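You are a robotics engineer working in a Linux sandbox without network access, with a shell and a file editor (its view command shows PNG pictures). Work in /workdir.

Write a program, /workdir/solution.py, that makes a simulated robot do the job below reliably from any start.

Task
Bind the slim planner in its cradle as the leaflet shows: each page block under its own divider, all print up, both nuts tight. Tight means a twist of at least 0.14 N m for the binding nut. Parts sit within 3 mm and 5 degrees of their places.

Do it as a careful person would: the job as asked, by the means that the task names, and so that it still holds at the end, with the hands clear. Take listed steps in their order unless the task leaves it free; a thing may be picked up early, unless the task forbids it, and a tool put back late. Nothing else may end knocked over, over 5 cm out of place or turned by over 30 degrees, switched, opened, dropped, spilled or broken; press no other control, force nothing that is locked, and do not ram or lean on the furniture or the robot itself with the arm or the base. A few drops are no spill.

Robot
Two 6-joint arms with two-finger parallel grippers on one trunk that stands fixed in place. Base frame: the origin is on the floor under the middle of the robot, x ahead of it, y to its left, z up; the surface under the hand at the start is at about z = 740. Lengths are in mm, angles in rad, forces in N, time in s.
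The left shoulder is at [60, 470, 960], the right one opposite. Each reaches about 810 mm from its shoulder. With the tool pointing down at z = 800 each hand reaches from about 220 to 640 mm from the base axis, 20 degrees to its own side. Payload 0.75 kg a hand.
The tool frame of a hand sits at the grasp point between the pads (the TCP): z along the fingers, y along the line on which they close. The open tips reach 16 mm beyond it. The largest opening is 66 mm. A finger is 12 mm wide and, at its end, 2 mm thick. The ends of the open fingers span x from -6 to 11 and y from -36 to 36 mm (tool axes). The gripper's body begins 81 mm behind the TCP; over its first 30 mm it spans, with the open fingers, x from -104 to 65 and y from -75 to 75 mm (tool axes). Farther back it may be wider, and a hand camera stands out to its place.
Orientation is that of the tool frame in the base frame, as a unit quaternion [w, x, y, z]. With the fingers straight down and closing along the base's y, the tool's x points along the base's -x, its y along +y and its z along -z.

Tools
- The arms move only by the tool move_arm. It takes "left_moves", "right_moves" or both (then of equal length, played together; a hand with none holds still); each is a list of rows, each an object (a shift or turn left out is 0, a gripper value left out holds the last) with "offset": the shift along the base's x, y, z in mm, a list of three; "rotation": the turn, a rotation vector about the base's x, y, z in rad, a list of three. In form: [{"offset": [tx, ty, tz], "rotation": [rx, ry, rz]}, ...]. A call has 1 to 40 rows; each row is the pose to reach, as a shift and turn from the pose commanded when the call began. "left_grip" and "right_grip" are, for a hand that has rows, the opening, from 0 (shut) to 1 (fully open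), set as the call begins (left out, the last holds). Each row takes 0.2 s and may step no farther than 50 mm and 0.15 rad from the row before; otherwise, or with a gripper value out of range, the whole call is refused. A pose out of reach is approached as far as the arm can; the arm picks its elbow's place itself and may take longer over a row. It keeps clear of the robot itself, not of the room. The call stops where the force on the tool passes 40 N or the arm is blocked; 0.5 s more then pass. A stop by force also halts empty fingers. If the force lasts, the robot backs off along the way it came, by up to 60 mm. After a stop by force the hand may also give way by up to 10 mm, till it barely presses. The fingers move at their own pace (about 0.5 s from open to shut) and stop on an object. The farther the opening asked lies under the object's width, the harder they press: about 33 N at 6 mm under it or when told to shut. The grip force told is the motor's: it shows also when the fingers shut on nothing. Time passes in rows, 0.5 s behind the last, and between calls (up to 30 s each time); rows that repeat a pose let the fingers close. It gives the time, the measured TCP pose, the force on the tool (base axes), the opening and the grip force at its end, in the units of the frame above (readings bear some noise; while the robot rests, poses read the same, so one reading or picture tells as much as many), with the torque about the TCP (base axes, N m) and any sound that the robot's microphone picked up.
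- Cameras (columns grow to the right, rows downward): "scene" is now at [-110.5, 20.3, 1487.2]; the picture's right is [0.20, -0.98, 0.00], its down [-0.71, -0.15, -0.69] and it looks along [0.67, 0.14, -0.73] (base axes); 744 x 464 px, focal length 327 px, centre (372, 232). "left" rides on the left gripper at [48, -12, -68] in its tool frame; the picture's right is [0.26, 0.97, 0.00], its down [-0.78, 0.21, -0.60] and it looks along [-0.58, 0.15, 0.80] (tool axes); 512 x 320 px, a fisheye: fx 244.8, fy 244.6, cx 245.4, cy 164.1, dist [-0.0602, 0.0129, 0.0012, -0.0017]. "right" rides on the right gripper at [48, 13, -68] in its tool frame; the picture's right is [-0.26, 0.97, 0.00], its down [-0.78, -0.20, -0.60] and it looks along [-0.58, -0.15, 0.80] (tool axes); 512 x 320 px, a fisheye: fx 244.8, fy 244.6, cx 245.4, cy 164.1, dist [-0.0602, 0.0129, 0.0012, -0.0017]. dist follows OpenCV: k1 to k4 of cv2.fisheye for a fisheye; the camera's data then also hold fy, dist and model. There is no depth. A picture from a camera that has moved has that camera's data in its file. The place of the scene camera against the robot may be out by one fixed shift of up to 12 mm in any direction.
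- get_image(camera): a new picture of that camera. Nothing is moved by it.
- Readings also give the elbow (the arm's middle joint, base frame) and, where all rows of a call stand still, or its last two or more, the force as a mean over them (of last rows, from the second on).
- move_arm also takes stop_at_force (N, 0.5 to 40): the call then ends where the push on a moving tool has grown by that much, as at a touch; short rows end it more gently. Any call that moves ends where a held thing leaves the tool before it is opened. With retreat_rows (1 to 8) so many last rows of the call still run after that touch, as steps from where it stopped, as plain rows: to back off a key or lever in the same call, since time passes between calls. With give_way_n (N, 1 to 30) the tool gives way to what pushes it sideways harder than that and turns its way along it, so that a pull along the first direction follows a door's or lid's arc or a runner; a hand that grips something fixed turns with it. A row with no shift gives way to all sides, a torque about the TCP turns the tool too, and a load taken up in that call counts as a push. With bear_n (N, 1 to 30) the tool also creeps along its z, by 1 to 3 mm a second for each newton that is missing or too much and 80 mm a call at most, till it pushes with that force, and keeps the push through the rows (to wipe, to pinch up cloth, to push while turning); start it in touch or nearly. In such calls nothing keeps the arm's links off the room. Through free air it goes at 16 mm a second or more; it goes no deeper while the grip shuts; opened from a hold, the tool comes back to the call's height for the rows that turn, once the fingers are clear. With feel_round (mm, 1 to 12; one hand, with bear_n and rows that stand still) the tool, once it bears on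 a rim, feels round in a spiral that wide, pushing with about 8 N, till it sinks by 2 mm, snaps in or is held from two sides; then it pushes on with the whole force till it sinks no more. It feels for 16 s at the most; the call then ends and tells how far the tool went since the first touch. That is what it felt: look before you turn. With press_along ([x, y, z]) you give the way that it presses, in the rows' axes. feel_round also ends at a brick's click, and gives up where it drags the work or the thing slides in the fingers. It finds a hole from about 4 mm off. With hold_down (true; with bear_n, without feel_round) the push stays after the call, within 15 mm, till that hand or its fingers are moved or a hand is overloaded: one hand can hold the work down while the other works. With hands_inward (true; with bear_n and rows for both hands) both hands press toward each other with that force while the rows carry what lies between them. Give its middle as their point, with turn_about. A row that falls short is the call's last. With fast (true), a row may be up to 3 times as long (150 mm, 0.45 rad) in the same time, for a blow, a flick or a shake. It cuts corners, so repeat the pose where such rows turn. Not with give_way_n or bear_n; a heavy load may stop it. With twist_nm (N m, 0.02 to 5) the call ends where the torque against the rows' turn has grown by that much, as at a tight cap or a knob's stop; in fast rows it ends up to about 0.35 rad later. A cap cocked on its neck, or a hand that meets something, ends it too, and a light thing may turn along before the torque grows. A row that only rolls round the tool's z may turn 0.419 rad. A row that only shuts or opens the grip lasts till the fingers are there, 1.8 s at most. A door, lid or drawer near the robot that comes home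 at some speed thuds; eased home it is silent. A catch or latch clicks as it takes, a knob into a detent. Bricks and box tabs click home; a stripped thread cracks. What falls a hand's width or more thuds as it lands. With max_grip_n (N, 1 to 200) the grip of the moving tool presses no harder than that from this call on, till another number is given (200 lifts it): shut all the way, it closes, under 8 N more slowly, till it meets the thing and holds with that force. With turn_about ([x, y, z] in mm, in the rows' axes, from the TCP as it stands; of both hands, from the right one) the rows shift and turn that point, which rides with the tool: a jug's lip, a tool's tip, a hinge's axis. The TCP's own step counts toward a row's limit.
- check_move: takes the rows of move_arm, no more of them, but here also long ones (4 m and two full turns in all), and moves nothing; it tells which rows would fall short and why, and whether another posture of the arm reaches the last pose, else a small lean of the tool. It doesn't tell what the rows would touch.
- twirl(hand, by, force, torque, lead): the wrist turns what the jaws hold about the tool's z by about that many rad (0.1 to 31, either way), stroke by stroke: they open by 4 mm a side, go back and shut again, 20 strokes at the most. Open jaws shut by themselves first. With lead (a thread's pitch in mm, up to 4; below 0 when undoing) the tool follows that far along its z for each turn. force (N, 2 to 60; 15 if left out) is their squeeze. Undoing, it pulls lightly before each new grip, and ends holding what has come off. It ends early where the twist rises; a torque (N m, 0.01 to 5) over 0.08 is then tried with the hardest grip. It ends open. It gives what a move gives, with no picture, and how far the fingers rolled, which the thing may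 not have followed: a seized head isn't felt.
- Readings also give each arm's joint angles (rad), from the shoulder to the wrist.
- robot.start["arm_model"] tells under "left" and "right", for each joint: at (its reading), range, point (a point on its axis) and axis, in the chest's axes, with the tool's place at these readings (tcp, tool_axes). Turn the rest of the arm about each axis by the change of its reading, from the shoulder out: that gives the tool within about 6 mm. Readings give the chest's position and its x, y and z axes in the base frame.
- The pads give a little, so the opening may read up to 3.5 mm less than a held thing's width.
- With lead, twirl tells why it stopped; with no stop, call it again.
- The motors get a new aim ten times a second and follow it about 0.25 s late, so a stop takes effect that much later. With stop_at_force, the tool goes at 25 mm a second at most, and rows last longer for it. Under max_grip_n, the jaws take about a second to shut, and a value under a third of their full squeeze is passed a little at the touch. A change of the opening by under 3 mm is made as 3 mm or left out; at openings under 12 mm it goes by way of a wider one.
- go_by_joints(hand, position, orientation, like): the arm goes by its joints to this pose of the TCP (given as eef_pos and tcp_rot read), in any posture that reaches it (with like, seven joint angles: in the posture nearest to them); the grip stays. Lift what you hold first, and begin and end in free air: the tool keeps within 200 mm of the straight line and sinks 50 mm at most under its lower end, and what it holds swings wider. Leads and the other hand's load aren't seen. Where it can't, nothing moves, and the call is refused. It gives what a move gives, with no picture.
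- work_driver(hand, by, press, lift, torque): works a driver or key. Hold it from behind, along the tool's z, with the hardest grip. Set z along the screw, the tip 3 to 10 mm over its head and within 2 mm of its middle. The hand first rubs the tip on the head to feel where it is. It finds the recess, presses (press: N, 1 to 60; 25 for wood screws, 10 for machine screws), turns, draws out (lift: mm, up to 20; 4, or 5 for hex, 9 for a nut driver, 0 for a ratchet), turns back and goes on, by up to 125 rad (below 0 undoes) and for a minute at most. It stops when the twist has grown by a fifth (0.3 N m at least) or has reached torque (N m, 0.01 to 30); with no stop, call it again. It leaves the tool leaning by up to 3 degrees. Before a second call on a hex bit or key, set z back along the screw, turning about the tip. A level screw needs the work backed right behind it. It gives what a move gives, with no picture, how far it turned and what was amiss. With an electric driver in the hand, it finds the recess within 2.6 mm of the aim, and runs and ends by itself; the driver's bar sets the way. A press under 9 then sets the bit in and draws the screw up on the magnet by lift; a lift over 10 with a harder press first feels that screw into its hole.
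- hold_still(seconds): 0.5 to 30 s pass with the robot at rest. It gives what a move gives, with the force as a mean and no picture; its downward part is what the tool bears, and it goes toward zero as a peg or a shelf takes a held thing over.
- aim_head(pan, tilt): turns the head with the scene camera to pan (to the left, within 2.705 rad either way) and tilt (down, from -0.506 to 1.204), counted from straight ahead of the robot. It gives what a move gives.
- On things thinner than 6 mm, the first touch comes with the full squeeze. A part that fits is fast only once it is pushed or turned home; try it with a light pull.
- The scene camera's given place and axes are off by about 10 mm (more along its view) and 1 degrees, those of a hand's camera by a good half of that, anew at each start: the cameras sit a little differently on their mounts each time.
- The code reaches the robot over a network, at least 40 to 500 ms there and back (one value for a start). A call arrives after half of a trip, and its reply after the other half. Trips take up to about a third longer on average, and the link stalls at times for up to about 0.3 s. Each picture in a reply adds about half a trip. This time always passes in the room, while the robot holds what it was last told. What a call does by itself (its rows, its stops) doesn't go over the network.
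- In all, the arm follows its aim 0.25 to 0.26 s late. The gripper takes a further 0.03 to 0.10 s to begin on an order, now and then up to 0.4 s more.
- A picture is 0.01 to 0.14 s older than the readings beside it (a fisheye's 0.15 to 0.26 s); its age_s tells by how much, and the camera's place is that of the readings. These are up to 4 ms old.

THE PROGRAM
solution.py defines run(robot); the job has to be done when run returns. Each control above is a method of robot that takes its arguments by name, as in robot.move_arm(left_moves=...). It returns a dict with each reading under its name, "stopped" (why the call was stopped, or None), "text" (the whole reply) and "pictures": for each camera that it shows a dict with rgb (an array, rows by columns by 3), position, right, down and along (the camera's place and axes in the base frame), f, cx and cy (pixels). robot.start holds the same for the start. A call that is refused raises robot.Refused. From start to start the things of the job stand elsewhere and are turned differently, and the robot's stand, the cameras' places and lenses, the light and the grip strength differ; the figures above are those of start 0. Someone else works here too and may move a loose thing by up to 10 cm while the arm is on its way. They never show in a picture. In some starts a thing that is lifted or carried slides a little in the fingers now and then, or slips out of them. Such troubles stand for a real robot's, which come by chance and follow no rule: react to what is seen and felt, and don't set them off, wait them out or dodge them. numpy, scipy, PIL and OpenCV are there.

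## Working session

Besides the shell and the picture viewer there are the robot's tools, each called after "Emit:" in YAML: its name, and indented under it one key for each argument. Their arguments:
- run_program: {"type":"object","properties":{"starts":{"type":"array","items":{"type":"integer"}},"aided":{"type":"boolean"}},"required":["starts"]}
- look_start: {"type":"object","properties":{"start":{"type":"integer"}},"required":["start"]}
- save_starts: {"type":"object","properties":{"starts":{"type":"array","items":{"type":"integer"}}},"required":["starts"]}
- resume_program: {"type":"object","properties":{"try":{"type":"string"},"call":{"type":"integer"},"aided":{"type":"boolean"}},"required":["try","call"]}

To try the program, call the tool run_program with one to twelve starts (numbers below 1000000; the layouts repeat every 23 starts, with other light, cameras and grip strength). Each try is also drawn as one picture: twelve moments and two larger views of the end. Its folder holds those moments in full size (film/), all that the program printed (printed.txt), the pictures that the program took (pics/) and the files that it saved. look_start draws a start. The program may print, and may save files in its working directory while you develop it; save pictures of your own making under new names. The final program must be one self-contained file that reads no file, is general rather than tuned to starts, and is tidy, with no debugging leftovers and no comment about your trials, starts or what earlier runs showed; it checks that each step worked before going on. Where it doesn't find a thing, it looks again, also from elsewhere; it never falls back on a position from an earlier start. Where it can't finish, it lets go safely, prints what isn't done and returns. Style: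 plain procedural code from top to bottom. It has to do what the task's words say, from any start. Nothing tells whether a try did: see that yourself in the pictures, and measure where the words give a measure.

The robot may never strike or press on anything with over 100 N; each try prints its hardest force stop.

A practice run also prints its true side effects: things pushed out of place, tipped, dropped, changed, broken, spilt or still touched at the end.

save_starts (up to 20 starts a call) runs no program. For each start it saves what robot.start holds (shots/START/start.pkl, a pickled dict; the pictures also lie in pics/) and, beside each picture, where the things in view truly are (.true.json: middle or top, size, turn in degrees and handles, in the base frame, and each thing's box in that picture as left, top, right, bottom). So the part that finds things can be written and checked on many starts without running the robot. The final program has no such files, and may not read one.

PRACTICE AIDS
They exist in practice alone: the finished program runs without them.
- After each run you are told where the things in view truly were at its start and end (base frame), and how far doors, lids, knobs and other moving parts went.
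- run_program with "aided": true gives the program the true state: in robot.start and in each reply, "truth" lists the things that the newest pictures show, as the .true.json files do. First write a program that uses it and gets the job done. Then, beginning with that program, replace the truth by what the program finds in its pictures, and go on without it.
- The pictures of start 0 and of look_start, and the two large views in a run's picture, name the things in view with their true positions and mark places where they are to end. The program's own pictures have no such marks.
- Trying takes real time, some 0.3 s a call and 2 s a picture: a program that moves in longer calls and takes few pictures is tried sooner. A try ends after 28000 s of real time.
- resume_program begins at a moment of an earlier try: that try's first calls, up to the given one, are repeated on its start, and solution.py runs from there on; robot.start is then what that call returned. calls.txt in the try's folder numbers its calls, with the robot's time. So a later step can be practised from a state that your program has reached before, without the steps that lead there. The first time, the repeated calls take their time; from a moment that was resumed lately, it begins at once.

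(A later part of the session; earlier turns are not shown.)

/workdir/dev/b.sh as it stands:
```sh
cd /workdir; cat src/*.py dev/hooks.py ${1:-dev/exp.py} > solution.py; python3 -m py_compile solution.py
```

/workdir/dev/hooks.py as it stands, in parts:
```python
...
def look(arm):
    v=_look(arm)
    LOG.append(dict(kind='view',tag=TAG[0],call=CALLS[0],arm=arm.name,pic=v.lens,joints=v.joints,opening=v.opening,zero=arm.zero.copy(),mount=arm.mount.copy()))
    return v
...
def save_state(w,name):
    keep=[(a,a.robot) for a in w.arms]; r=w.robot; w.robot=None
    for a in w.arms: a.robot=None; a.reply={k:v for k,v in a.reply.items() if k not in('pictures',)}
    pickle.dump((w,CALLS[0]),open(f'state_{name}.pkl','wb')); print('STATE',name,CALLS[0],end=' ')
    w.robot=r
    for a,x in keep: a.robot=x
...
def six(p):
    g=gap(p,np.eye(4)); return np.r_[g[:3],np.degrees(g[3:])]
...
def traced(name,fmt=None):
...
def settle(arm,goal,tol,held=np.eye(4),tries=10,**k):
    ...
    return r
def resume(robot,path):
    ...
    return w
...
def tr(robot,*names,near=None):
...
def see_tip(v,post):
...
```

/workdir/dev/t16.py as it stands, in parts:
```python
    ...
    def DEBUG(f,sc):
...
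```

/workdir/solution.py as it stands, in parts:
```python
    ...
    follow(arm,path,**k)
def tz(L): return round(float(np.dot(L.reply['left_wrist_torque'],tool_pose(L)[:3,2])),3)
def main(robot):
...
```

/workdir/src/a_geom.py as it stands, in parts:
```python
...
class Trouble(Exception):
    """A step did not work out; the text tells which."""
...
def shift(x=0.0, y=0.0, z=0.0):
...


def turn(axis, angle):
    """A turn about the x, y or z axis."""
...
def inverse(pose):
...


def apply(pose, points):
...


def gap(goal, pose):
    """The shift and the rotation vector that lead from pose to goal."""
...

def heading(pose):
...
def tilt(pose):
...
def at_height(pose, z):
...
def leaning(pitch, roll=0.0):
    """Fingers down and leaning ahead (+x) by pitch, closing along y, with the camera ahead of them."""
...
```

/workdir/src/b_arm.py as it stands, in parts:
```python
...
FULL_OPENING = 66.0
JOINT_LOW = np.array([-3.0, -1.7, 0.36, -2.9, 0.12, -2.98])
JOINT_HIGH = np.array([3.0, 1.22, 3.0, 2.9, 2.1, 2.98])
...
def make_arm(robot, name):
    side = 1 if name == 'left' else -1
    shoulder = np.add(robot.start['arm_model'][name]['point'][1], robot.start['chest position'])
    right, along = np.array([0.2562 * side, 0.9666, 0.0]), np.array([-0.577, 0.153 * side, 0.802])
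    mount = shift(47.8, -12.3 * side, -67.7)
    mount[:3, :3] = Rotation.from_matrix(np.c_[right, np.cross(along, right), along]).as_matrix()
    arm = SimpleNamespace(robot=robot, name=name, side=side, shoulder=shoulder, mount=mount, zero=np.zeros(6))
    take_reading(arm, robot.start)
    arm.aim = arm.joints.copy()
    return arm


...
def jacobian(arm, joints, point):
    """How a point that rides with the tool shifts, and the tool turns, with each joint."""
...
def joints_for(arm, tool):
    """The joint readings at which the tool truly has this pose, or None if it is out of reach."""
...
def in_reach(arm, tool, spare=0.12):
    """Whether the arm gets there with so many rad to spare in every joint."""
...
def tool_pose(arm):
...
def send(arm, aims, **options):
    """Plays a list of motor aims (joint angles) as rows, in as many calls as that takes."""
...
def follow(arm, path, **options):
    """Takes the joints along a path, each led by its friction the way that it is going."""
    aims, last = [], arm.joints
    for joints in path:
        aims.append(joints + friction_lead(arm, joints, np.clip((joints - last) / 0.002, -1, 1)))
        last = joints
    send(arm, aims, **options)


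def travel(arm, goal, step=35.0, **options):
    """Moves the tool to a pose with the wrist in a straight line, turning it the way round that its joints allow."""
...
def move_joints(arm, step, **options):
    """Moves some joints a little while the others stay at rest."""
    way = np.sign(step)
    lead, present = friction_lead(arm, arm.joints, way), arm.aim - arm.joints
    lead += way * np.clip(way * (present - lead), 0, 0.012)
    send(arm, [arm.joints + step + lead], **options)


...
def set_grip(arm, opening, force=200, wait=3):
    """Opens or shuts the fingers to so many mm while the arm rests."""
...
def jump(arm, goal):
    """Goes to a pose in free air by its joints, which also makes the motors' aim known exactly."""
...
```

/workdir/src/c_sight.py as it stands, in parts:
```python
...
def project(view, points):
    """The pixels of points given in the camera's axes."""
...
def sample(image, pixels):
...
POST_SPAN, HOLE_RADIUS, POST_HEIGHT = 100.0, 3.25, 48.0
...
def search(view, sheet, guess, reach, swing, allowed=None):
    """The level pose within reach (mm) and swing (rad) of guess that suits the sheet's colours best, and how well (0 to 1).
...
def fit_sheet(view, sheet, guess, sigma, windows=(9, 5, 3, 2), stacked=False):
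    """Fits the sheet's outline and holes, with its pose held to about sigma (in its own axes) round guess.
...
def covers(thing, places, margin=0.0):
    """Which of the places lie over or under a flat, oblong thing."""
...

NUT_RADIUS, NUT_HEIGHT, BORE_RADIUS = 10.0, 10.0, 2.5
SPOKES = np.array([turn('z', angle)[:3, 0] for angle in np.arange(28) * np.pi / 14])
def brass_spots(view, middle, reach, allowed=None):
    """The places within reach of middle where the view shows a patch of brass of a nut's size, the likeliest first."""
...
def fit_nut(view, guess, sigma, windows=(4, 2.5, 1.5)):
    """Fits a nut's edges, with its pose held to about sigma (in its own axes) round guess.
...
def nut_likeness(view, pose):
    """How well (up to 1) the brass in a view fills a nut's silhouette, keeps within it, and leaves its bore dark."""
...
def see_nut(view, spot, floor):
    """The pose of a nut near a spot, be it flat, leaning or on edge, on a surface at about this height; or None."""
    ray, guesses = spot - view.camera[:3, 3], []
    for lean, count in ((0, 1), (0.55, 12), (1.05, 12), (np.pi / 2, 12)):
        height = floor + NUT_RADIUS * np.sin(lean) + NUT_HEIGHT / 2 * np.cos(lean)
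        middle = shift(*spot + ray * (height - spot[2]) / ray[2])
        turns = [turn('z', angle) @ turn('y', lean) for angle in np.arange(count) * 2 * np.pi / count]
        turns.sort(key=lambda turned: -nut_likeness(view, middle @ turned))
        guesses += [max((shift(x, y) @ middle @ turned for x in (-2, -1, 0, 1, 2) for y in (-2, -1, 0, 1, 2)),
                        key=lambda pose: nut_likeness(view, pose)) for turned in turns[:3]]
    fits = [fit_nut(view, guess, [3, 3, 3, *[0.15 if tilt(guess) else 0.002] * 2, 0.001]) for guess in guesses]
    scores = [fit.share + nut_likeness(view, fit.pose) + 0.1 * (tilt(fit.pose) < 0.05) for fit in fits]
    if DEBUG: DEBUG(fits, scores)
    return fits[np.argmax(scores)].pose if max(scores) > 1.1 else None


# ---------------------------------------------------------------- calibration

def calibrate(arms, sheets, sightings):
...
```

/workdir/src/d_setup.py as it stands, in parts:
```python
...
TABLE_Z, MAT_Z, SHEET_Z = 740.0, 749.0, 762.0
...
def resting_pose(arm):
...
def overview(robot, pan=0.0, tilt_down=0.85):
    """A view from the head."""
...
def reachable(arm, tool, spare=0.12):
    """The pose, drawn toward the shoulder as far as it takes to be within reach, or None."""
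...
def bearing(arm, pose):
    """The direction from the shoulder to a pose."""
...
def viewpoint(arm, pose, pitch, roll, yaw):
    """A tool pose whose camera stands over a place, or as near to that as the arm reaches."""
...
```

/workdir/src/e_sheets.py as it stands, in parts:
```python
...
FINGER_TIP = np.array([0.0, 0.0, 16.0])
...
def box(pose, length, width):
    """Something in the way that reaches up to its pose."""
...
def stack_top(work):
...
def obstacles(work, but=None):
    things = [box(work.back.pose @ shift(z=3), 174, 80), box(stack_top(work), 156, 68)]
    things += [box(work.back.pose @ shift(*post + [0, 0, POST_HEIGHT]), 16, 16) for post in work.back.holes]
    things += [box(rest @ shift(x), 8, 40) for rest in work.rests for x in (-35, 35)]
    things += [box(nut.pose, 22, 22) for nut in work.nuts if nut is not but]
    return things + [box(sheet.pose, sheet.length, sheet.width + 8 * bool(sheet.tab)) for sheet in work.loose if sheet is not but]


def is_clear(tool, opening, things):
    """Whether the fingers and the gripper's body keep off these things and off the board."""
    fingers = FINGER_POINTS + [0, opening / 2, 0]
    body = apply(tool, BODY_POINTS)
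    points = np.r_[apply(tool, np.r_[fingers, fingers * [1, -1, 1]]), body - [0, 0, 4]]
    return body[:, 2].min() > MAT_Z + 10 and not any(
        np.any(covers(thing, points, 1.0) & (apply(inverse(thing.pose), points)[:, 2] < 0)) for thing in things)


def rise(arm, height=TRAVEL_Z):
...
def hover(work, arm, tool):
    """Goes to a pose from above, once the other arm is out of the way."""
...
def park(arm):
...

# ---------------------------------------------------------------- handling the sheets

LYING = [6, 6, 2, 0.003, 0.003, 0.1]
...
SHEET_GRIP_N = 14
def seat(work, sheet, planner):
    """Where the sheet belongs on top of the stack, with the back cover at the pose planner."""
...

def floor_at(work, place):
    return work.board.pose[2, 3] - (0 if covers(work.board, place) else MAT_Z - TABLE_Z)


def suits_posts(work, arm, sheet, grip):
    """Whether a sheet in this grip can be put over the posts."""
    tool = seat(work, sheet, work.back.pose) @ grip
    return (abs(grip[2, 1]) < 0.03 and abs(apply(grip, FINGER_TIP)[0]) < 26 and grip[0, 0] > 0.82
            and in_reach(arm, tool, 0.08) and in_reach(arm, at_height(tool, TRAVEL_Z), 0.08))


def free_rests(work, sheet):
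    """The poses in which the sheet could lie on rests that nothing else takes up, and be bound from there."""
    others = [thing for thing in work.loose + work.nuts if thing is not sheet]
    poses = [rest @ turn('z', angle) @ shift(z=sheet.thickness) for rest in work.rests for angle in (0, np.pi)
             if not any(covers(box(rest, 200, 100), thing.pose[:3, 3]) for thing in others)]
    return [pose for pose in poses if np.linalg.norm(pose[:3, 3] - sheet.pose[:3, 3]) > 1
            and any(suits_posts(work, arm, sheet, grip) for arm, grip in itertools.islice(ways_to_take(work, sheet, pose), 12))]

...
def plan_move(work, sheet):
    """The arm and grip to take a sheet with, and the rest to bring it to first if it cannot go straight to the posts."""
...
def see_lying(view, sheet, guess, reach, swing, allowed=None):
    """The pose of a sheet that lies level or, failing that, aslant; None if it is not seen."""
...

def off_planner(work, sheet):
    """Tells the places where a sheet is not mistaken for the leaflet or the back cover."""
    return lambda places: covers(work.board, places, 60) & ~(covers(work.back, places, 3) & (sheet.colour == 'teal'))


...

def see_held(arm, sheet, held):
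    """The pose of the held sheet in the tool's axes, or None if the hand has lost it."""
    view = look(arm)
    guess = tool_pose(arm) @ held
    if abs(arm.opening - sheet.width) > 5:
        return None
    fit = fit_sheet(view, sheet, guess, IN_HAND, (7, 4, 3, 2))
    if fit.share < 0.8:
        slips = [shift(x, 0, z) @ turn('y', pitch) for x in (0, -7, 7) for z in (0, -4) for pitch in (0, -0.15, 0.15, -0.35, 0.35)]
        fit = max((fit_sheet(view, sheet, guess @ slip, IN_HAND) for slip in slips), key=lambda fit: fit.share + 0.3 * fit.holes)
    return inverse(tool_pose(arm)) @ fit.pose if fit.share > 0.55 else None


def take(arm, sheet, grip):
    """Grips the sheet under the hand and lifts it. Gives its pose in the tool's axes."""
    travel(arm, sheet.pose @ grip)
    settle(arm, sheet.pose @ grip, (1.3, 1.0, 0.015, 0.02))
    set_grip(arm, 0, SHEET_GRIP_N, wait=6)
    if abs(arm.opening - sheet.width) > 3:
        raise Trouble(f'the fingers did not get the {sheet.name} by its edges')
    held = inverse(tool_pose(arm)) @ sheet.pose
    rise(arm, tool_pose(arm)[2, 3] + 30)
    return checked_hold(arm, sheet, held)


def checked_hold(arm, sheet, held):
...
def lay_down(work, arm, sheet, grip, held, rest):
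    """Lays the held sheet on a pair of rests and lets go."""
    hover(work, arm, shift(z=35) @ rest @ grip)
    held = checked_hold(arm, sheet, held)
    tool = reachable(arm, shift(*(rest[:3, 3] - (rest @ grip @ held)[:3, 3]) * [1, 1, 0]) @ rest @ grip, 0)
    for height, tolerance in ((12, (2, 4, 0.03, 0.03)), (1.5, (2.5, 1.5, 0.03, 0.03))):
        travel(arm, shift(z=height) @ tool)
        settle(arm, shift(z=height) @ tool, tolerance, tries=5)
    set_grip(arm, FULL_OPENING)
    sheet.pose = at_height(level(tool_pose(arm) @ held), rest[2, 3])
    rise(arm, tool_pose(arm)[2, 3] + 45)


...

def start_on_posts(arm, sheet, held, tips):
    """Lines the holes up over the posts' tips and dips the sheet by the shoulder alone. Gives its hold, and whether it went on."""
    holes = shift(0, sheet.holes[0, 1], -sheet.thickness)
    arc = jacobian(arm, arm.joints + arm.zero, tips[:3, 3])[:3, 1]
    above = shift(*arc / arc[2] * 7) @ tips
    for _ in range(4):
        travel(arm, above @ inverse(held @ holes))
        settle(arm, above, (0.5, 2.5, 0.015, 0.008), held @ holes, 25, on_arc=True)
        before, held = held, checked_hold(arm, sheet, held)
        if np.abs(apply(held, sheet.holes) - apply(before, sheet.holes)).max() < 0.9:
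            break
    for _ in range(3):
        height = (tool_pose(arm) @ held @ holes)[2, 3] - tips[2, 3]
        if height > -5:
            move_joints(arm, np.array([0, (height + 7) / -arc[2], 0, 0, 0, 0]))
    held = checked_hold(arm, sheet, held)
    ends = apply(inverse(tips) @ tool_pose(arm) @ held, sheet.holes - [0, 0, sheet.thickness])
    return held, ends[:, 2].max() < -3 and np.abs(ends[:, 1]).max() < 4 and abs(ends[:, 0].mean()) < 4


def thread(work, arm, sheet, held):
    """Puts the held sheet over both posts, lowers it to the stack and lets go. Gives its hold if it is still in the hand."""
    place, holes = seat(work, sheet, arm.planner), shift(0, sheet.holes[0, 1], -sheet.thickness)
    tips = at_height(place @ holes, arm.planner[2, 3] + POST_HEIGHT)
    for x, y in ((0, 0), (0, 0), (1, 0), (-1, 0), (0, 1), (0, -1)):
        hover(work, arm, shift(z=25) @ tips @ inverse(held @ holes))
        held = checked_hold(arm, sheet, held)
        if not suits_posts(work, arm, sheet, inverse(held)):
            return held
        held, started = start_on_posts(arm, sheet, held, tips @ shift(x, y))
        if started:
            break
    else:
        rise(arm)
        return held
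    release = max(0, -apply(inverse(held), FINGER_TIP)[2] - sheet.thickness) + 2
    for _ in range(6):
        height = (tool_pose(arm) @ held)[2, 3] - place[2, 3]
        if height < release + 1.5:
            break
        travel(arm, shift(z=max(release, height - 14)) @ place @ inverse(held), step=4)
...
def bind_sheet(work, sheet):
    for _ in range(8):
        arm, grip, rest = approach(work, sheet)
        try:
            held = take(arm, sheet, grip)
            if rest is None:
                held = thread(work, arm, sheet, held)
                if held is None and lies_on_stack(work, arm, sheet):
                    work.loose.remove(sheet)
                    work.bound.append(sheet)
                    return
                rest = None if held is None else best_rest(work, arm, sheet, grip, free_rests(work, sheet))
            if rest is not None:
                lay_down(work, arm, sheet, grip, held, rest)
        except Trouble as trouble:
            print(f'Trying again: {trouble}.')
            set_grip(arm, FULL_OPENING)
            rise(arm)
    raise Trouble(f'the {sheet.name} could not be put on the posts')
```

```bash
cd /workdir; python3 - <<'EOF'
p='src/b_arm.py'; s=open(p).read()
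s=s.replace("""mount=mount, zero=np.zeros(6))""","""mount=mount, zero=np.zeros(6), source=None)""")
s=s.replace("""        last = joints
    send(arm, aims, **options)
""","""        last = joints
    send(arm, aims + aims[-1:], **options)
""")
s=s.replace("send(arm, [arm.joints + step + lead], **options)","send(arm, [arm.joints + step + lead] * 2, **options)")
open(p,'w').write(s)

p='src/c_sight.py'; s=open(p).read()
s=s.replace("""    if DEBUG: DEBUG(fits, scores)
""","")
s=s.replace("""# ---------------------------------------------------------------- calibration
""",'''def see_tip(view, tip):
    """Where the bright, flat tip of a post lies, within a few mm of this pose; None if it is not seen."""
    x, y = np.meshgrid(*[np.arange(-45, 46) * 0.15] * 2, indexing='ij')
    pixels = project(view, apply(inverse(view.camera) @ tip, np.stack([x, y, 0 * x], axis=-1)))
    radius = 0.15 * np.hypot(*np.indices((41, 41)) - 20)
    disc, ring = radius < TIP_RADIUS, (radius > TIP_RADIUS) & (radius < 3)
    score = cv2.matchTemplate(sample(view.rgb[..., 0], pixels), np.float32(disc / disc.sum() - ring / ring.sum()), cv2.TM_CCORR)
    i, j = np.unravel_index(score.argmax(), score.shape)
    inside = 0 < min(i, j) and max(i, j) < len(score) - 1
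    return tip @ shift(x[i + 20, j + 20], y[i + 20, j + 20]) if inside and score[i, j] > 25 else None


# ---------------------------------------------------------------- calibration
''').replace("NUT_RADIUS, NUT_HEIGHT, BORE_RADIUS = 10.0, 10.0, 2.5","NUT_RADIUS, NUT_HEIGHT, BORE_RADIUS, TIP_RADIUS = 10.0, 10.0, 2.5, 1.7")
open(p,'w').write(s)

p='src/e_sheets.py'; s=open(p).read()
s=s.replace("""    things += [box(nut.pose, 22, 22) for nut in work.nuts if nut is not but]
""","""    things += [nut for nut in work.nuts if nut is not but]
""")
s=s.replace('''def is_clear(tool''','''def floor_at(work, place):
    """The height of what lies under a place: the stack, the board or the table."""
    if covers(work.back, place):
        return stack_top(work)[2, 3]
    return work.board.pose[2, 3] - (0 if covers(work.board, place) else MAT_Z - TABLE_Z)


def note_nuts(work, view):
    """Brings the list of what may be loose nuts up to date for the ground under a hand's camera."""
    middle, taken = at_height(view.camera, work.board.pose[2, 3] + NUT_HEIGHT)[:3, 3], obstacles(work)
    spots = brass_spots(view, middle, 100, lambda places: ~np.any(
        [covers(thing, places, 3) for thing in taken if not any(thing is nut for nut in work.nuts)], axis=0))
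    hidden = [nut for nut in work.nuts if np.abs(nut.pose[:3, 3] - middle).max() > 90
              or sample(view.clear, project(view, apply(inverse(view.camera), nut.pose[None, :3, 3])))[0] < 1]
    work.nuts = hidden + [box(shift(*spot), 24, 24) for spot in spots]


def is_clear(tool''')
a=s.index("def floor_at(work, place):\n    return"); b=s.index("def suits_posts")
s=s[:a]+s[b:]
s=s.replace('''# ---------------------------------------------------------------- handling the sheets
''','''def open_hand(arm, opening):
    set_grip(arm, opening)
    arm.source = None


def close_hand(arm, force):
    set_grip(arm, 0, force, wait=6)
    arm.source = tool_pose(arm)


def let_go(work, arm):
    """Puts what the hand may still hold back where it came from, and lifts the open hand clear."""
    for _ in range(3):
        try:
            if arm.source is not None and arm.opening > 5:
                rise(arm)
                jump(arm, reachable(arm, tool_pose(arm)))
                hover(work, arm, shift(z=3) @ arm.source)
            open_hand(arm, max(arm.opening + 10, 30))
            rise(arm)
            return jump(arm, reachable(arm, tool_pose(arm)))
        except Trouble as trouble:
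            print(f'While letting go: {trouble}.')


def lower_by_shoulder(arm, drop):
    """Lowers the tool by the shoulder alone, which keeps it on its arc more truly than any other move."""
    move_joints(arm, np.array([0, drop / -jacobian(arm, arm.joints + arm.zero, tool_pose(arm)[:3, 3])[2, 1], 0, 0, 0, 0]))


def up_the_arc(arm, pose, height):
    """The pose from which lower_by_shoulder leads to this one."""
    arc = jacobian(arm, arm.joints + arm.zero, pose[:3, 3])[:3, 1]
    return shift(*arc / arc[2] * height) @ pose


# ---------------------------------------------------------------- handling the sheets
''')
a=s.index("def off_planner"); b=s.index("def see_held")
s=s[:a]+'''def near_board(work, places):
    """Which places lie on or near the board, short of the leaflet behind it."""
    x, y, _ = np.moveaxis(places - work.board.pose[:3, 3], -1, 0)
    return covers(work.board, places, 130) & ((x < work.board.width / 2 + 30) | (np.abs(y) > 270))


def head_views(work):
    """Views from the head in several directions, with the arms out of the way."""
    for pan, tilt_down in ((0, 0.85), (-0.25, 0.95), (0.25, 0.95)):
        for arm in work.arms:
            park(arm)
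        view = overview(work.robot, pan, tilt_down)
        view.camera = work.head_fix @ view.camera
        yield view


def close_views(work, pose):
    """Views of a place from two sides, by the nearer hand."""
    arm = min(work.arms, key=lambda arm: np.linalg.norm(pose[:3, 3] - arm.shoulder))
    open_hand(arm, FULL_OPENING)
    for tool in (viewpoint(arm, pose, 0.5, 0, yaw) for yaw in (0.6, -0.6)):
        if tool is not None:
            hover(work, arm, tool)
            yield look(arm)


def relocate(work, sheet):
    """Looks for a sheet from the head, and then closely."""
    def allowed(places):
        return near_board(work, places)

    for view in head_views(work):
        guesses = [search(view, sheet, at_height(work.board.pose, SHEET_Z), 450, np.pi, allowed),
                   search(view, sheet, work.back.pose @ shift(z=POST_HEIGHT - 10), 60, np.pi, allowed)]
        for pose, score in sorted(guesses, key=lambda guess: -guess[1]):
            for close in close_views(work, pose) if score > 0.3 else ():
                for height in (0, -10, 10):
                    found = see_lying(close, sheet, shift(z=height) @ pose, 50, np.pi, allowed)
                    if found is not None:
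                        sheet.pose = found
                        return
    raise Trouble(f'the {sheet.name} is not to be found')


def approach(work, sheet):
    """Brings an open hand just over the sheet, wherever that lies now. Gives the plan for moving it."""
    for _ in range(6):
        arm, grip, rest = plan_move(work, sheet)
        if arm.opening < FULL_OPENING - 2:
            open_hand(arm, FULL_OPENING)
        hover(work, arm, shift(z=45) @ sheet.pose @ grip)
        for height in (14, None):
            view = look(arm)
            found = see_lying(view, sheet, sheet.pose, 24, 0.3)
            if found is None:
                relocate(work, sheet)
                break
            moved, sheet.pose = np.linalg.norm(gap(found, sheet.pose) * [1, 1, 1, 80, 80, 80]) > 10, found
            note_nuts(work, view)
            if moved or not is_clear(sheet.pose @ grip, FULL_OPENING, work.nuts):
                break
            if height is None:
                return arm, grip, rest
            above = reachable(arm, shift(z=height) @ sheet.pose @ grip, 0)
            travel(arm, above)
            settle(arm, above, (1.2, 4, 0.02, 0.02))
    raise Trouble(f'the {sheet.name} does not stay in place')


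'''+s[b:]
s=s.replace("""    set_grip(arm, 0, SHEET_GRIP_N, wait=6)
""","""    close_hand(arm, SHEET_GRIP_N)
""")
s=s.replace("""tolerance, tries=5)
    set_grip(arm, FULL_OPENING)""","""tolerance, tries=5)
    open_hand(arm, FULL_OPENING)""")
a=s.index("def start_on_posts")
s=s[:a]+'''def start_on_posts(arm, sheet, held, tips):
    """Lines the holes up over the posts' tips and dips the sheet. Gives its hold, and whether it went on."""
    holes = shift(0, sheet.holes[0, 1], -sheet.thickness)
    above = up_the_arc(arm, tips, 7)
    for _ in range(4):
        travel(arm, above @ inverse(held @ holes))
        settle(arm, above, (0.5, 2.5, 0.015, 0.008), held @ holes, 25, on_arc=True)
        before, held = held, checked_hold(arm, sheet, held)
        if np.abs(apply(held, sheet.holes) - apply(before, sheet.holes)).max() < 0.9:
            break
    for _ in range(3):
        height = (tool_pose(arm) @ held @ holes)[2, 3] - tips[2, 3]
        if height > -5:
            lower_by_shoulder(arm, height + 7)
    held = checked_hold(arm, sheet, held)
    ends = apply(inverse(tips) @ tool_pose(arm) @ held, sheet.holes - [0, 0, sheet.thickness])
    return held, ends[:, 2].max() < -3 and np.abs(ends[:, 1]).max() < 4 and abs(ends[:, 0].mean()) < 4


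def thread(work, arm, sheet, held):
    """Puts the held sheet over both posts, lowers it to the stack and lets go."""
    place, holes = seat(work, sheet, arm.planner), shift(0, sheet.holes[0, 1], -sheet.thickness)
    tips = at_height(place @ holes, arm.planner[2, 3] + POST_HEIGHT)
    for x, y in ((0, 0), (0, 0), (1, 0), (-1, 0), (0, 1), (0, -1)):
        hover(work, arm, shift(z=25) @ tips @ inverse(held @ holes))
        held = checked_hold(arm, sheet, held)
        if not suits_posts(work, arm, sheet, inverse(held)):
            raise Trouble(f'the {sheet.name} has slid in the fingers')
        held, started = start_on_posts(arm, sheet, held, tips @ shift(x, y))
        if started:
            break
    else:
        raise Trouble(f'the {sheet.name} does not go over the posts')
    release = max(0, -apply(inverse(held), FINGER_TIP)[2] - sheet.thickness) + 2
    for _ in range(6):
        height = (tool_pose(arm) @ held)[2, 3] - place[2, 3]
        if height < release + 1.5:
            break
        travel(arm, shift(z=max(release, height - 14)) @ place @ inverse(held), step=4)
    open_hand(arm, FULL_OPENING)
    sheet.pose = place


def press_down(work, arm, place):
    """Presses a sheet that is on the posts down on the stack, with the shut fingers between the posts."""
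    tool = place @ shift(0, 14) @ leaning(0.35) @ shift(-2, 0, -FINGER_TIP[2])
    hover(work, arm, at_height(tool, work.back.pose[2, 3] + POST_HEIGHT + 30))
    set_grip(arm, 0)
    travel(arm, shift(z=-4) @ tool, step=5)
    rise(arm, work.back.pose[2, 3] + POST_HEIGHT + 30)
    open_hand(arm, FULL_OPENING)


def lies_on_stack(work, arm, sheet):
    """Whether the sheet is on both posts and down on the stack. If it hangs on them, it is pressed down."""
    place = seat(work, sheet, arm.planner)
    for _ in range(3):
        hover(work, arm, at_height(place, arm.planner[2, 3] + POST_HEIGHT + 22) @ shift(6) @ leaning(0.52) @ shift(*-FINGER_TIP))
        view = look(arm)
        guesses = [place @ shift(0, -sheet.width / 2) @ turn('x', lean) @ shift(0, sheet.width / 2, z)
                   for z in (0, 6, 14) for lean in (0, 0.12)]
        fit = max((fit_sheet(view, sheet, guess, [2, 2, 4, 0.05, 0.03, 0.02], (5, 3, 2), stacked=True) for guess in guesses),
                  key=lambda fit: fit.share)
        off, score = gap(fit.pose, place), search(view, sheet, fit.pose, 4, 0)[1]
        if DEBUG: print('   on stack', sheet.name, off[:3], np.degrees(off[3:]), round(fit.share, 2), round(score, 2))
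        if fit.share < 0.5 or score < 0.5 or np.hypot(*off[:2]) > 3.5 or abs(off[5]) > 0.04:
            return False
        if off[2] < 3.5 and tilt(fit.pose) < 0.07:
            return True
        press_down(work, arm, place)
    return False


def bind_sheet(work, sheet):
    """Brings a sheet onto the stack, by way of a nearer rest if need be."""
    for _ in range(10):
        arm, grip, rest = approach(work, sheet)
        try:
            held = take(arm, sheet, grip)
            if rest is None:
                thread(work, arm, sheet, held)
            else:
                lay_down(work, arm, sheet, grip, held, rest)
        except Trouble as trouble:
            print(f'Trying again: {trouble}.')
            let_go(work, arm)
            open_hand(arm, FULL_OPENING)
        if rest is None and lies_on_stack(work, arm, sheet):
            work.loose.remove(sheet)
            work.bound.append(sheet)
            return
    raise Trouble(f'the {sheet.name} could not be put on the posts')
'''
open(p,'w').write(s)
EOF
cat > src/f_nuts.py <<'EOF'


# ---------------------------------------------------------------- putting the nuts on

NUT_OPENING, NUT_GRIP_N, CARRY_PITCH = 31, 22, 0.58
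LEAD_IN = 5.0


def tip_of(work, arm, post):
    return shift(*apply(arm.planner, post + [0, 0, POST_HEIGHT]))


def loose_spots(work, view, middle, reach):
    """Places near middle at which a view shows what may be a loose nut: on the board or the table, or on the planner."""
    def beside(places):
        return near_board(work, places) & ~covers(work.back, places, 8)

    def on_top(places):
        posts = apply(work.back.pose, work.back.holes)
        return covers(work.back, places) & np.all([np.linalg.norm((places - post)[..., :2], axis=-1) > 9 for post in posts], axis=0)

    return [spot for floor, allowed in ((work.board.pose, beside), (stack_top(work), on_top))
            for spot in brass_spots(view, np.r_[middle[:2], floor[2, 3] + NUT_HEIGHT / 2], reach, allowed)[:4]]


def nut_near(work, view, middle, reach):
    """The pose of a loose nut within reach of middle, with its z pointing up and its x downhill; or None."""
    for spot in loose_spots(work, view, middle, reach):
        for floor in dict.fromkeys(floor_at(work, spot + [x, y, 0]) for x, y in ((0, 0), (8, -8), (-8, 8), (8, 8))):
            pose = see_nut(view, spot, floor)
            if pose is not None:
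                axis = pose[:3, 2] * np.sign(pose[2, 2])
                lean = np.arccos(min(axis[2], 1))
                return shift(*pose[:3, 3]) @ turn('z', np.arctan2(axis[1], axis[0])) @ turn('y', lean * (lean > 0.15))
    return None


def find_nut(work):
    """Looks for a loose nut from the head and then closely; failing that, all over the board with the hands' cameras."""
    middle = work.board.pose[:3, 3]
    spots = (spot for view in head_views(work) for spot in loose_spots(work, view, middle, 500))
    for spot in itertools.chain(spots, (middle + [x, y, 0] for y in (-360, -240, -120, 120, 240, 360) for x in (-80, 100))):
        for view in close_views(work, shift(*spot)):
            nut = nut_near(work, view, spot, 90)
            if nut is not None:
                return nut
    raise Trouble('a nut is not to be found')


def nut_grips(work, nut):
    """Ways to take a nut across its knurl with a level closing line, the best first, as (pitch, the tool's pose in the nut's axes).

    With a pitch of CARRY_PITCH against its axis it can go straight to a post; with the others it is first laid flat."""
    depth = 13.5 - 0.6 * (NUT_RADIUS * np.sin(tilt(nut)) + NUT_HEIGHT / 2 * (np.cos(tilt(nut)) - 1))
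    faces = (np.eye(4), turn('y', np.pi)) if tilt(nut) > 1.2 else (np.eye(4),)
    for pitch, face, angle in itertools.product((CARRY_PITCH, 0.3, 0, -0.3, -0.6, -1.0, 1.0), faces, np.arange(36) * np.pi / 18):
        grip = face @ turn('z', angle) @ leaning(pitch)
        tool = nut @ grip
        if abs(tool[2, 1]) < 0.12 and abs(tool[2, 0]) < 0.6 and tool[2, 2] < 0:
            yield pitch, grip @ shift(2.9 * tool[2, 0] - 3.7, 0, -depth)


def plan_nut(work, nut):
    """The arm, pitch and grip to take a nut with: of those with the best pitch, the one that leaves most room."""
    things = [thing for thing in obstacles(work) if np.linalg.norm((thing.pose - nut)[:2, 3]) > 12 or thing.length > 24]
    things.append(box(work.board.pose @ shift(z=-3), work.board.length + 4, work.board.width + 4))
    things = [thing for thing in things if not (covers(thing, nut[:3, 3], -3) and thing.pose[2, 3] < nut[2, 3] + 2)]
    for pitch, grips in itertools.groupby(nut_grips(work, nut), key=lambda way: way[0]):
        ways = [(arm, grip) for _, grip in grips for arm in work.arms if in_reach(arm, nut @ grip, 0.08)
                and in_reach(arm, shift(z=30) @ nut @ grip, 0.08) and is_clear(nut @ grip, NUT_OPENING, things)]
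        if ways:
            arm, grip = max(ways, key=lambda way: room_for(way[0], nut @ way[1], things))
            return arm, pitch, grip
    raise Trouble('no grip reaches a nut')


def room_for(arm, tool, things):
    """A mark for how much a pose can be missed by, with the fingers still clear and the joints within their range."""
    misses_clear = [is_clear(shift(*size * spoke) @ tool, NUT_OPENING, things) for size in (3, 6) for spoke in SPOKES[::7]]
    joints = joints_for(arm, tool)
    return sum(misses_clear) + 4 * min(np.min(joints - JOINT_LOW), np.min(JOINT_HIGH - joints), 0.4) - 0.3 * abs(joints[3])


def approach_nut(work):
    """Brings an open hand just over a loose nut, wherever that lies now. Gives the arm, the nut's pose, the pitch and the grip."""
    nut = None
    for _ in range(8):
        nut = find_nut(work) if nut is None else nut
        arm, pitch, grip = plan_nut(work, nut)
        tool = nut @ grip
        open_hand(arm, NUT_OPENING + 16)
        hover(work, arm, shift(z=32) @ tool)
        for height in (14, None):
            view, before = look(arm), nut
            note_nuts(work, view)
            nut = nut_near(work, view, nut[:3, 3], 20)
            if nut is None or np.linalg.norm(nut[:3, 3] - before[:3, 3]) > 8 or abs(nut[:3, 2] @ before[:3, 2]) < 0.98:
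                break
            tool = shift(*nut[:3, 3] - before[:3, 3]) @ tool
            if height is None:
                return arm, nut, pitch, tool
            open_hand(arm, NUT_OPENING)
            travel(arm, shift(z=height) @ tool)
            settle(arm, shift(z=height) @ tool, (1.2, 3, 0.02, 0.05))
    raise Trouble('a nut does not stay in place')


def checked_nut(arm, held, view):
    """The pose of the held nut in the tool's axes."""
    slips = [np.eye(4)] + [shift(x, 0, z) @ turn('y', pitch) for x in (0, -3, 3) for z in (0, -3) for pitch in (0, -0.3, 0.3)]
    fits = [fit_nut(view, tool_pose(arm) @ held @ slip, [2, 0.5, 2, 0.02, 0.1, 0.001]) for slip in slips]
    fit = max(fits, key=lambda fit: fit.share + 0.05 * (fit is fits[0]))
    if not 15 < arm.opening < 22 or fit.share < 0.5:
        raise Trouble('the nut slipped out')
    return inverse(tool_pose(arm)) @ fit.pose


def take_nut(arm, nut, pitch, tool):
    """Grips the nut under the hand and lifts it. Gives its pose in the tool's axes, with its x toward the camera's side."""
    travel(arm, tool)
    settle(arm, tool, (1.0, 0.8, 0.015, 0.05))
    close_hand(arm, NUT_GRIP_N)
    held = shift(*apply(inverse(tool_pose(arm)), nut[:3, 3]) * [1, 0, 1]) @ inverse(leaning(pitch))
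    rise(arm, tool_pose(arm)[2, 3] + 25)
    return checked_nut(arm, held, look(arm))


def lay_flat(work, arm, held, pitch):
    """Lays the held nut down flat on a free patch of the board that the arm reaches well."""
    things = obstacles(work) + work.nuts
    places = [work.board.pose[:3, 3] + [x, arm.side * y, 0] for x in (40, 20, 60, 0) for y in (250, 170, 300, 210)]
    for place, angle in itertools.product(places, (0.5, -0.5, 0.9, -0.9)):
        tool = turn('z', bearing(arm, shift(*place)) + angle + np.pi * (pitch < 0)) @ leaning(np.clip(pitch, -0.6, 0.6))
        rest_tilt = tilt(tool @ held)
        height = NUT_RADIUS * np.sin(rest_tilt) + NUT_HEIGHT / 2 * np.cos(rest_tilt) + 1
        tool = shift(*place + [0, 0, height] - (tool @ held)[:3, 3]) @ tool
        if in_reach(arm, tool) and is_clear(tool, NUT_OPENING, things) and not any(covers(thing, place, 24) for thing in things):
            hover(work, arm, shift(z=20) @ tool)
            travel(arm, tool, step=6)
            settle(arm, tool, (3, 1.2, 0.03, 0.1))
            open_hand(arm, NUT_OPENING)
            return rise(arm)
    raise Trouble('there is no room to lay a nut down')


def start_on_post(work, arm, held, post):
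    """Lines the held nut up over a post, dips it until the tip is in its bore, and lets go."""
    tip = tip_of(work, arm, post)
    for x, y in ((0, 0), (0, 0), (0.9, 0), (-0.9, 0), (0, 0.9), (0, -0.9)):
        turns = [turn('z', bearing(arm, tip) + arm.side * angle) for angle in (0.45, 0.38, -0.45)]
        turned = next((turned for turned in turns if in_reach(arm, tip @ shift(z=25) @ turned @ inverse(held), 0.06)), None)
        if turned is None:
            raise Trouble('the nut has slid in the fingers')
        hover(work, arm, tip @ turned @ shift(-17, 0, 16) @ inverse(held))
        view = look(arm)
        held, seen = checked_nut(arm, held, view), see_tip(view, tip)
        tip = tip if seen is None else seen
        touch = tip @ turned @ shift(x, y, NUT_HEIGHT / 2)
        above = up_the_arc(arm, touch, 5)
        for _ in range(3):
            travel(arm, above @ inverse(held))
            settle(arm, above, (0.35, 2, 0.02, 0.1), held, 25, on_arc=True)
            before, held = held, checked_nut(arm, held, look(arm))
            if np.linalg.norm((tool_pose(arm) @ (held - before))[:2, 3]) < 0.5:
                break
        for _ in range(2):
            lower_by_shoulder(arm, (tool_pose(arm) @ held)[2, 3] - touch[2, 3] + LEAD_IN + 2)
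        held = checked_nut(arm, held, look(arm))
        off = (tool_pose(arm) @ held)[:3, 3] - tip[:3, 3]
        if DEBUG: print('   dip', seen is not None, (tip - tip_of(work, arm, post))[:2, 3], off)
        if off[2] < NUT_HEIGHT / 2 - LEAD_IN / 2 and np.hypot(*off[:2]) < 2.5:
            return open_hand(arm, NUT_OPENING)
        rise(arm, tool_pose(arm)[2, 3] + 15)
    raise Trouble('the nut does not go onto the post')


def nut_on_post(view, tip):
    """The middle of the nut that a view shows on a post, or None."""
    guesses = [tip @ shift(x, y, z) for z in (1, -4) for x, y in ((0, 0), (2, 0), (-2, 0), (0, 2), (0, -2))]
    fit = max((fit_nut(view, guess, [1.5, 1.5, 2, 0.002, 0.002, 0.001]) for guess in guesses), key=lambda fit: fit.share)
    off = fit.pose[:3, 3] - tip[:3, 3]
    if DEBUG: print('   on post', off, round(fit.share, 2), round(nut_likeness(view, fit.pose), 2))
    return shift(*fit.pose[:3, 3]) if fit.share > 0.55 and nut_likeness(view, fit.pose) > 0.4 and np.hypot(*off[:2]) < 4.5 else None


def put_nut_on(work, post):
    """Fetches a loose nut and sets it on a post."""
    for _ in range(8):
        arm, nut, pitch, tool = approach_nut(work)
        try:
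            held = take_nut(arm, nut, pitch, tool)
            if pitch == CARRY_PITCH:
                start_on_post(work, arm, held, post)
            else:
                lay_flat(work, arm, held, pitch)
        except Trouble as trouble:
            print(f'Trying again: {trouble}.')
            let_go(work, arm)
        tip = tip_of(work, arm, post)
        if pitch == CARRY_PITCH:
            hover(work, arm, tip @ turn('z', bearing(arm, tip) + 0.45 * arm.side) @ shift(z=35) @ leaning(CARRY_PITCH))
            if nut_on_post(look(arm), tip) is not None:
                return
    raise Trouble('a nut could not be put on its post')


# ---------------------------------------------------------------- tightening the nuts
# No hand reaches the far post with its fingers upright. So the fingers lean, and swing round the post with the nut between them.

TURN_PITCH, TURN_POINT = 0.52, (4.5, 0.0, 15.0)
TIGHT_NM = 0.17


def turning_pose(arm, nut, angle):
    return nut @ turn('z', bearing(arm, nut) + np.pi + angle) @ leaning(-TURN_PITCH) @ shift(*np.negative(TURN_POINT))


def widest_swing(arm, nut):
    """How far the hand can swing round a nut to either side."""
    return max((swing for swing in np.arange(0, 1.26, 0.05)
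                if all(in_reach(arm, turning_pose(arm, nut @ shift(z=z), side * swing), 0.17) for side in (-1, 1) for z in (-6, 20))), default=0)


def swing_round(arm, nut, start, end):
    angles = np.linspace(start, end, int(abs(end - start) / 0.11) + 2)[1:]
    follow(arm, [joints_for(arm, turning_pose(arm, nut, angle)) for angle in angles])


def stroke(arm, nut, swing, force, stops):
    """Turns the nut clockwise by one swing of the hand. Gives the twist (N m) about the post at so many stops on the way."""
    settle(arm, turning_pose(arm, nut, swing), (1.0, 1.0, 0.02, 0.1), tries=6)
    set_grip(arm, 0, force, wait=5)
    if not 15 < arm.opening < 22:
        raise Trouble('the fingers missed the nut')
    twists, angles = [], np.linspace(swing, -swing, stops + 1)
    for start, end in zip(angles, angles[1:]):
        swing_round(arm, nut, start, end)
        twists.append(-np.dot(arm.reply[arm.name + '_wrist_torque'], tool_pose(arm)[:3, 2]) / np.cos(TURN_PITCH))
    open_hand(arm, NUT_OPENING)
    swing_round(arm, nut, -swing, swing)
    return twists


def screw_down(work, arm, post):
    """Runs the nut on a post down and tightens it until it slips in the fingers. Tells whether it is seated and tight."""
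    tip = tip_of(work, arm, post)
    swing, twists, heights, force = widest_swing(arm, tip), [], [], NUT_GRIP_N
    open_hand(arm, NUT_OPENING)
    hover(work, arm, shift(z=18) @ turning_pose(arm, tip, swing))
    for count in range(int(45 / swing)):
        if count % 3 == 0:
            nut = nut_on_post(look(arm), tip)
            if nut is None:
                raise Trouble('the nut is not on its post')
            heights.append(nut[2, 3])
            if count == 0:
                travel(arm, turning_pose(arm, nut, swing), step=6)
        seated = len(heights) > 2 and heights[-2] - heights[-1] < 0.25 * swing or max(twists, default=0) > 0.1
        twists += stroke(arm, nut, swing, force, int(swing / 0.11) if seated else 2)
        if DEBUG: print('   stroke', count, np.round(twists[-(int(swing / 0.11) if seated else 2):], 2))
        if np.sum(np.greater(twists, TIGHT_NM)) >= 4:
            nut = nut_on_post(look(arm), tip)
            rise(arm)
            return nut is not None and nut[2, 3] - NUT_HEIGHT / 2 - stack_top(work)[2, 3] < 2.5
    return False
EOF
cat > dev/exp.py <<'EOF'
def main(robot):
    global DEBUG; DEBUG=lambda *a:0
    w=resume(robot,'/workdir/runs/016_start0/state_a.pkl'); L,R=w.arms; CALLS[0]=531
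    for a in w.arms: a.source=None; jump(a,resting_pose(a))
    for post in w.back.holes[::-1]:
        put_nut_on(w,post); tr(robot,'nut')
    save_state(w,'on')
    for post in w.back.holes[::-1]:
        print(screw_down(w,L,post)); tr(robot,'nut','back')
    for a in w.arms: park(a)
EOF
cat >> dev/hooks.py <<'EOF'
traced('find_nut',lambda r,w:f'{six(r)}')
traced('approach_nut',lambda r,w:f'{r[0].name} {r[1][:3,3]} tilt {np.degrees(tilt(r[1])):.0f} pitch {r[2]} heading {np.degrees(heading(r[3])):.0f} j {joints_for(r[0],r[3])}')
traced('checked_nut',lambda r,a,h,v:f'{r[:3,3]} pitch {np.degrees(np.arctan2(r[0,2],-r[2,2])):.1f} open {a.opening}')
for n in ('start_on_post','screw_down','take_nut','lay_flat','put_nut_on'): traced(n)
traced('press_down',lambda r,*a:''); traced('let_go',lambda r,*a:'')
EOF
sh dev/b.sh
```

```text
(no output)
```

Emit:
resume_program:
  try: "017_start0"
  call: 531
  aided: true

```text
start 0: the program ran to its end; ended at 2301 s after 1210 calls; force stops 0; side effects: none; picture: runs/027_start0/film.png
truly, at the start (base frame, mm): page block middle [480.0, -207.0, 760.0], turned -90.0 degrees; tab divider middle [480.0, 299.0, 758.0], turned -90.0 degrees; page block middle [622.0, 270.0, 760.0], turned 0.0 degrees; tab divider middle [480.0, -121.0, 758.0], turned -90.0 degrees; page block middle [480.0, 213.0, 760.0], turned -90.0 degrees; tab divider middle [480.0, -301.0, 758.0], turned -90.0 degrees; page block middle [622.0, 80.0, 760.0], turned 0.0 degrees; tab divider middle [480.0, 119.0, 758.0], turned -90.0 degrees; planner front cover middle [625.0, -110.0, 758.0], turned 0.0 degrees; binding nut middle [674.0, -305.0, 754.0], turned 144.0 degrees; binding nut middle [579.0, -237.0, 754.0], turned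 -172.0 degrees; planner back cover middle [485.0, 0.0, 788.0], turned -90.0 degrees; binding board middle [525.0, 0.0, 753.0], turned -90.0 degrees
truly, at the end (base frame, mm): page block middle [486.0, 5.0, 769.0], turned -90.0 degrees; tab divider middle [486.0, 1.0, 774.0], turned -90.0 degrees; page block middle [487.0, 5.0, 778.0], turned -90.0 degrees; tab divider middle [486.0, 1.0, 782.0], turned -90.0 degrees; page block middle [486.0, 4.0, 787.0], turned -90.0 degrees; tab divider middle [486.0, 1.0, 791.0], turned -90.0 degrees; page block middle [486.0, 5.0, 796.0], turned -90.0 degrees; tab divider middle [486.0, 1.0, 800.0], turned -90.0 degrees; planner front cover middle [487.0, 2.0, 802.0], turned -90.0 degrees; binding nut middle [525.0, 19.0, 809.0], turned 136.0 degrees; planner back cover middle [486.0, 1.0, 788.0], turned -90.0 degrees; binding board middle [526.0, 0.0, 753.0], turned -90.0 degrees; planner leaflet middle [803.0, 11.0, 873.0], turned -89.0 degrees
98  0.04 15.7 ] pitch 36.7 open 17.8
  [1569] checked_nut [ 1.74  0.01 15.65] pitch 39.5 open 17.8
  [1573] checked_nut [ 1.8   0.   15.72] pitch 38.3 open 17.8
   dip True [-5.12 -1.57] [ 1.22 -0.75  3.69]
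Trying again: the nut does not go onto the post.
  [1581] let_go 
   on post [1.84 0.4  1.27] 0.38 -0.14
  [1594] find_nut [ 562.95 -280.52  758.58    0.      0.    -28.42]
  [1606] approach_nut right [ 562.75 -278.96  758.29] tilt 0 pitch 0.58 heading 82 j [0.14 0.82 1.43 0.76 0.85 1.35]
  [1615] checked_nut [ 1.99  0.15 13.58] pitch 35.7 open 18.6
  [1622] checked_nut [ 2.17  0.16 13.58] pitch 31.2 open 17.9
  [1632] checked_nut [ 1.31  0.04 14.53] pitch 34.8 open 17.8
  [1636] checked_nut [ 1.32  0.08 14.46] pitch 34.8 open 17.8
   dip True [-2.71 -0.81] [0.2  0.95 4.15]
  [1640] checked_nut [ 1.66  0.11 14.  ] pitch 34.0 open 17.8
  [1644] checked_nut [ 1.31  0.06 14.6 ] pitch 34.7 open 17.8
  [1648] checked_nut [ 1.25  0.02 14.99] pitch 34.0 open 17.8
   dip True [-3.99 -0.97] [1.17 0.79 3.17]
  [1652] checked_nut [ 1.37  0.04 14.32] pitch 35.5 open 17.8
  [1668] checked_nut [ 1.37  0.07 14.48] pitch 35.3 open 17.8
  [1672] checked_nut [ 1.27 -0.01 14.83] pitch 35.2 open 17.8
   dip True [-4.94 -1.14] [2.23 2.03 3.27]
  [1676] checked_nut [ 1.42  0.04 14.11] pitch 36.7 open 17.8
  [1686] checked_nut [ 1.32 -0.   14.58] pitch 35.8 open 17.8
  [1690] checked_nut [ 1.39  0.03 14.3 ] pitch 36.6 open 17.8
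   dip True [-5.59 -1.31] [0.32 0.81 3.69]
  [1694] checked_nut [ 1.64  0.07 13.61] pitch 37.3 open 17.8
  [1707] checked_nut [ 1.52  0.05 13.92] pitch 37.3 open 17.8
  [1711] checked_nut [ 1.4   0.01 14.3 ] pitch 38.0 open 17.8
   dip True [-5.85 -1.4 ] [0.6  1.98 3.42]
  [1715] checked_nut [ 1.57  0.06 13.5 ] pitch 40.0 open 17.8
  [1721] checked_nut [ 1.42 -0.01 14.39] pitch 37.4 open 17.8
  [1725] checked_nut [ 2.63  0.04 13.51] pitch 38.4 open 17.8
   dip True [-6.11 -1.53] [1.24 0.11 3.26]
Trying again: the nut does not go onto the post.
  [1735] let_go 
   on post [ 1.6   0.51 -1.06] 0.38 -0.23
Traceback (most recent call last):
  File "solution.py", line 1521, in run
    try: main(robot)
         ~~~~^^^^^^^
  File "solution.py", line 1568, in main
    put_nut_on(w,post); tr(robot,'nut')
    ~~~~~~~~~~^^^^^^^^
  File "solution.py", line 1528, in g
    try: r=f(*a,**k)
           ~^^^^^^^^
  File "solution.py", line 1415, in put_nut_on
    raise Trouble('a nut could not be put on its post')
<run_path>.Trouble: a nut could not be put on its post
```

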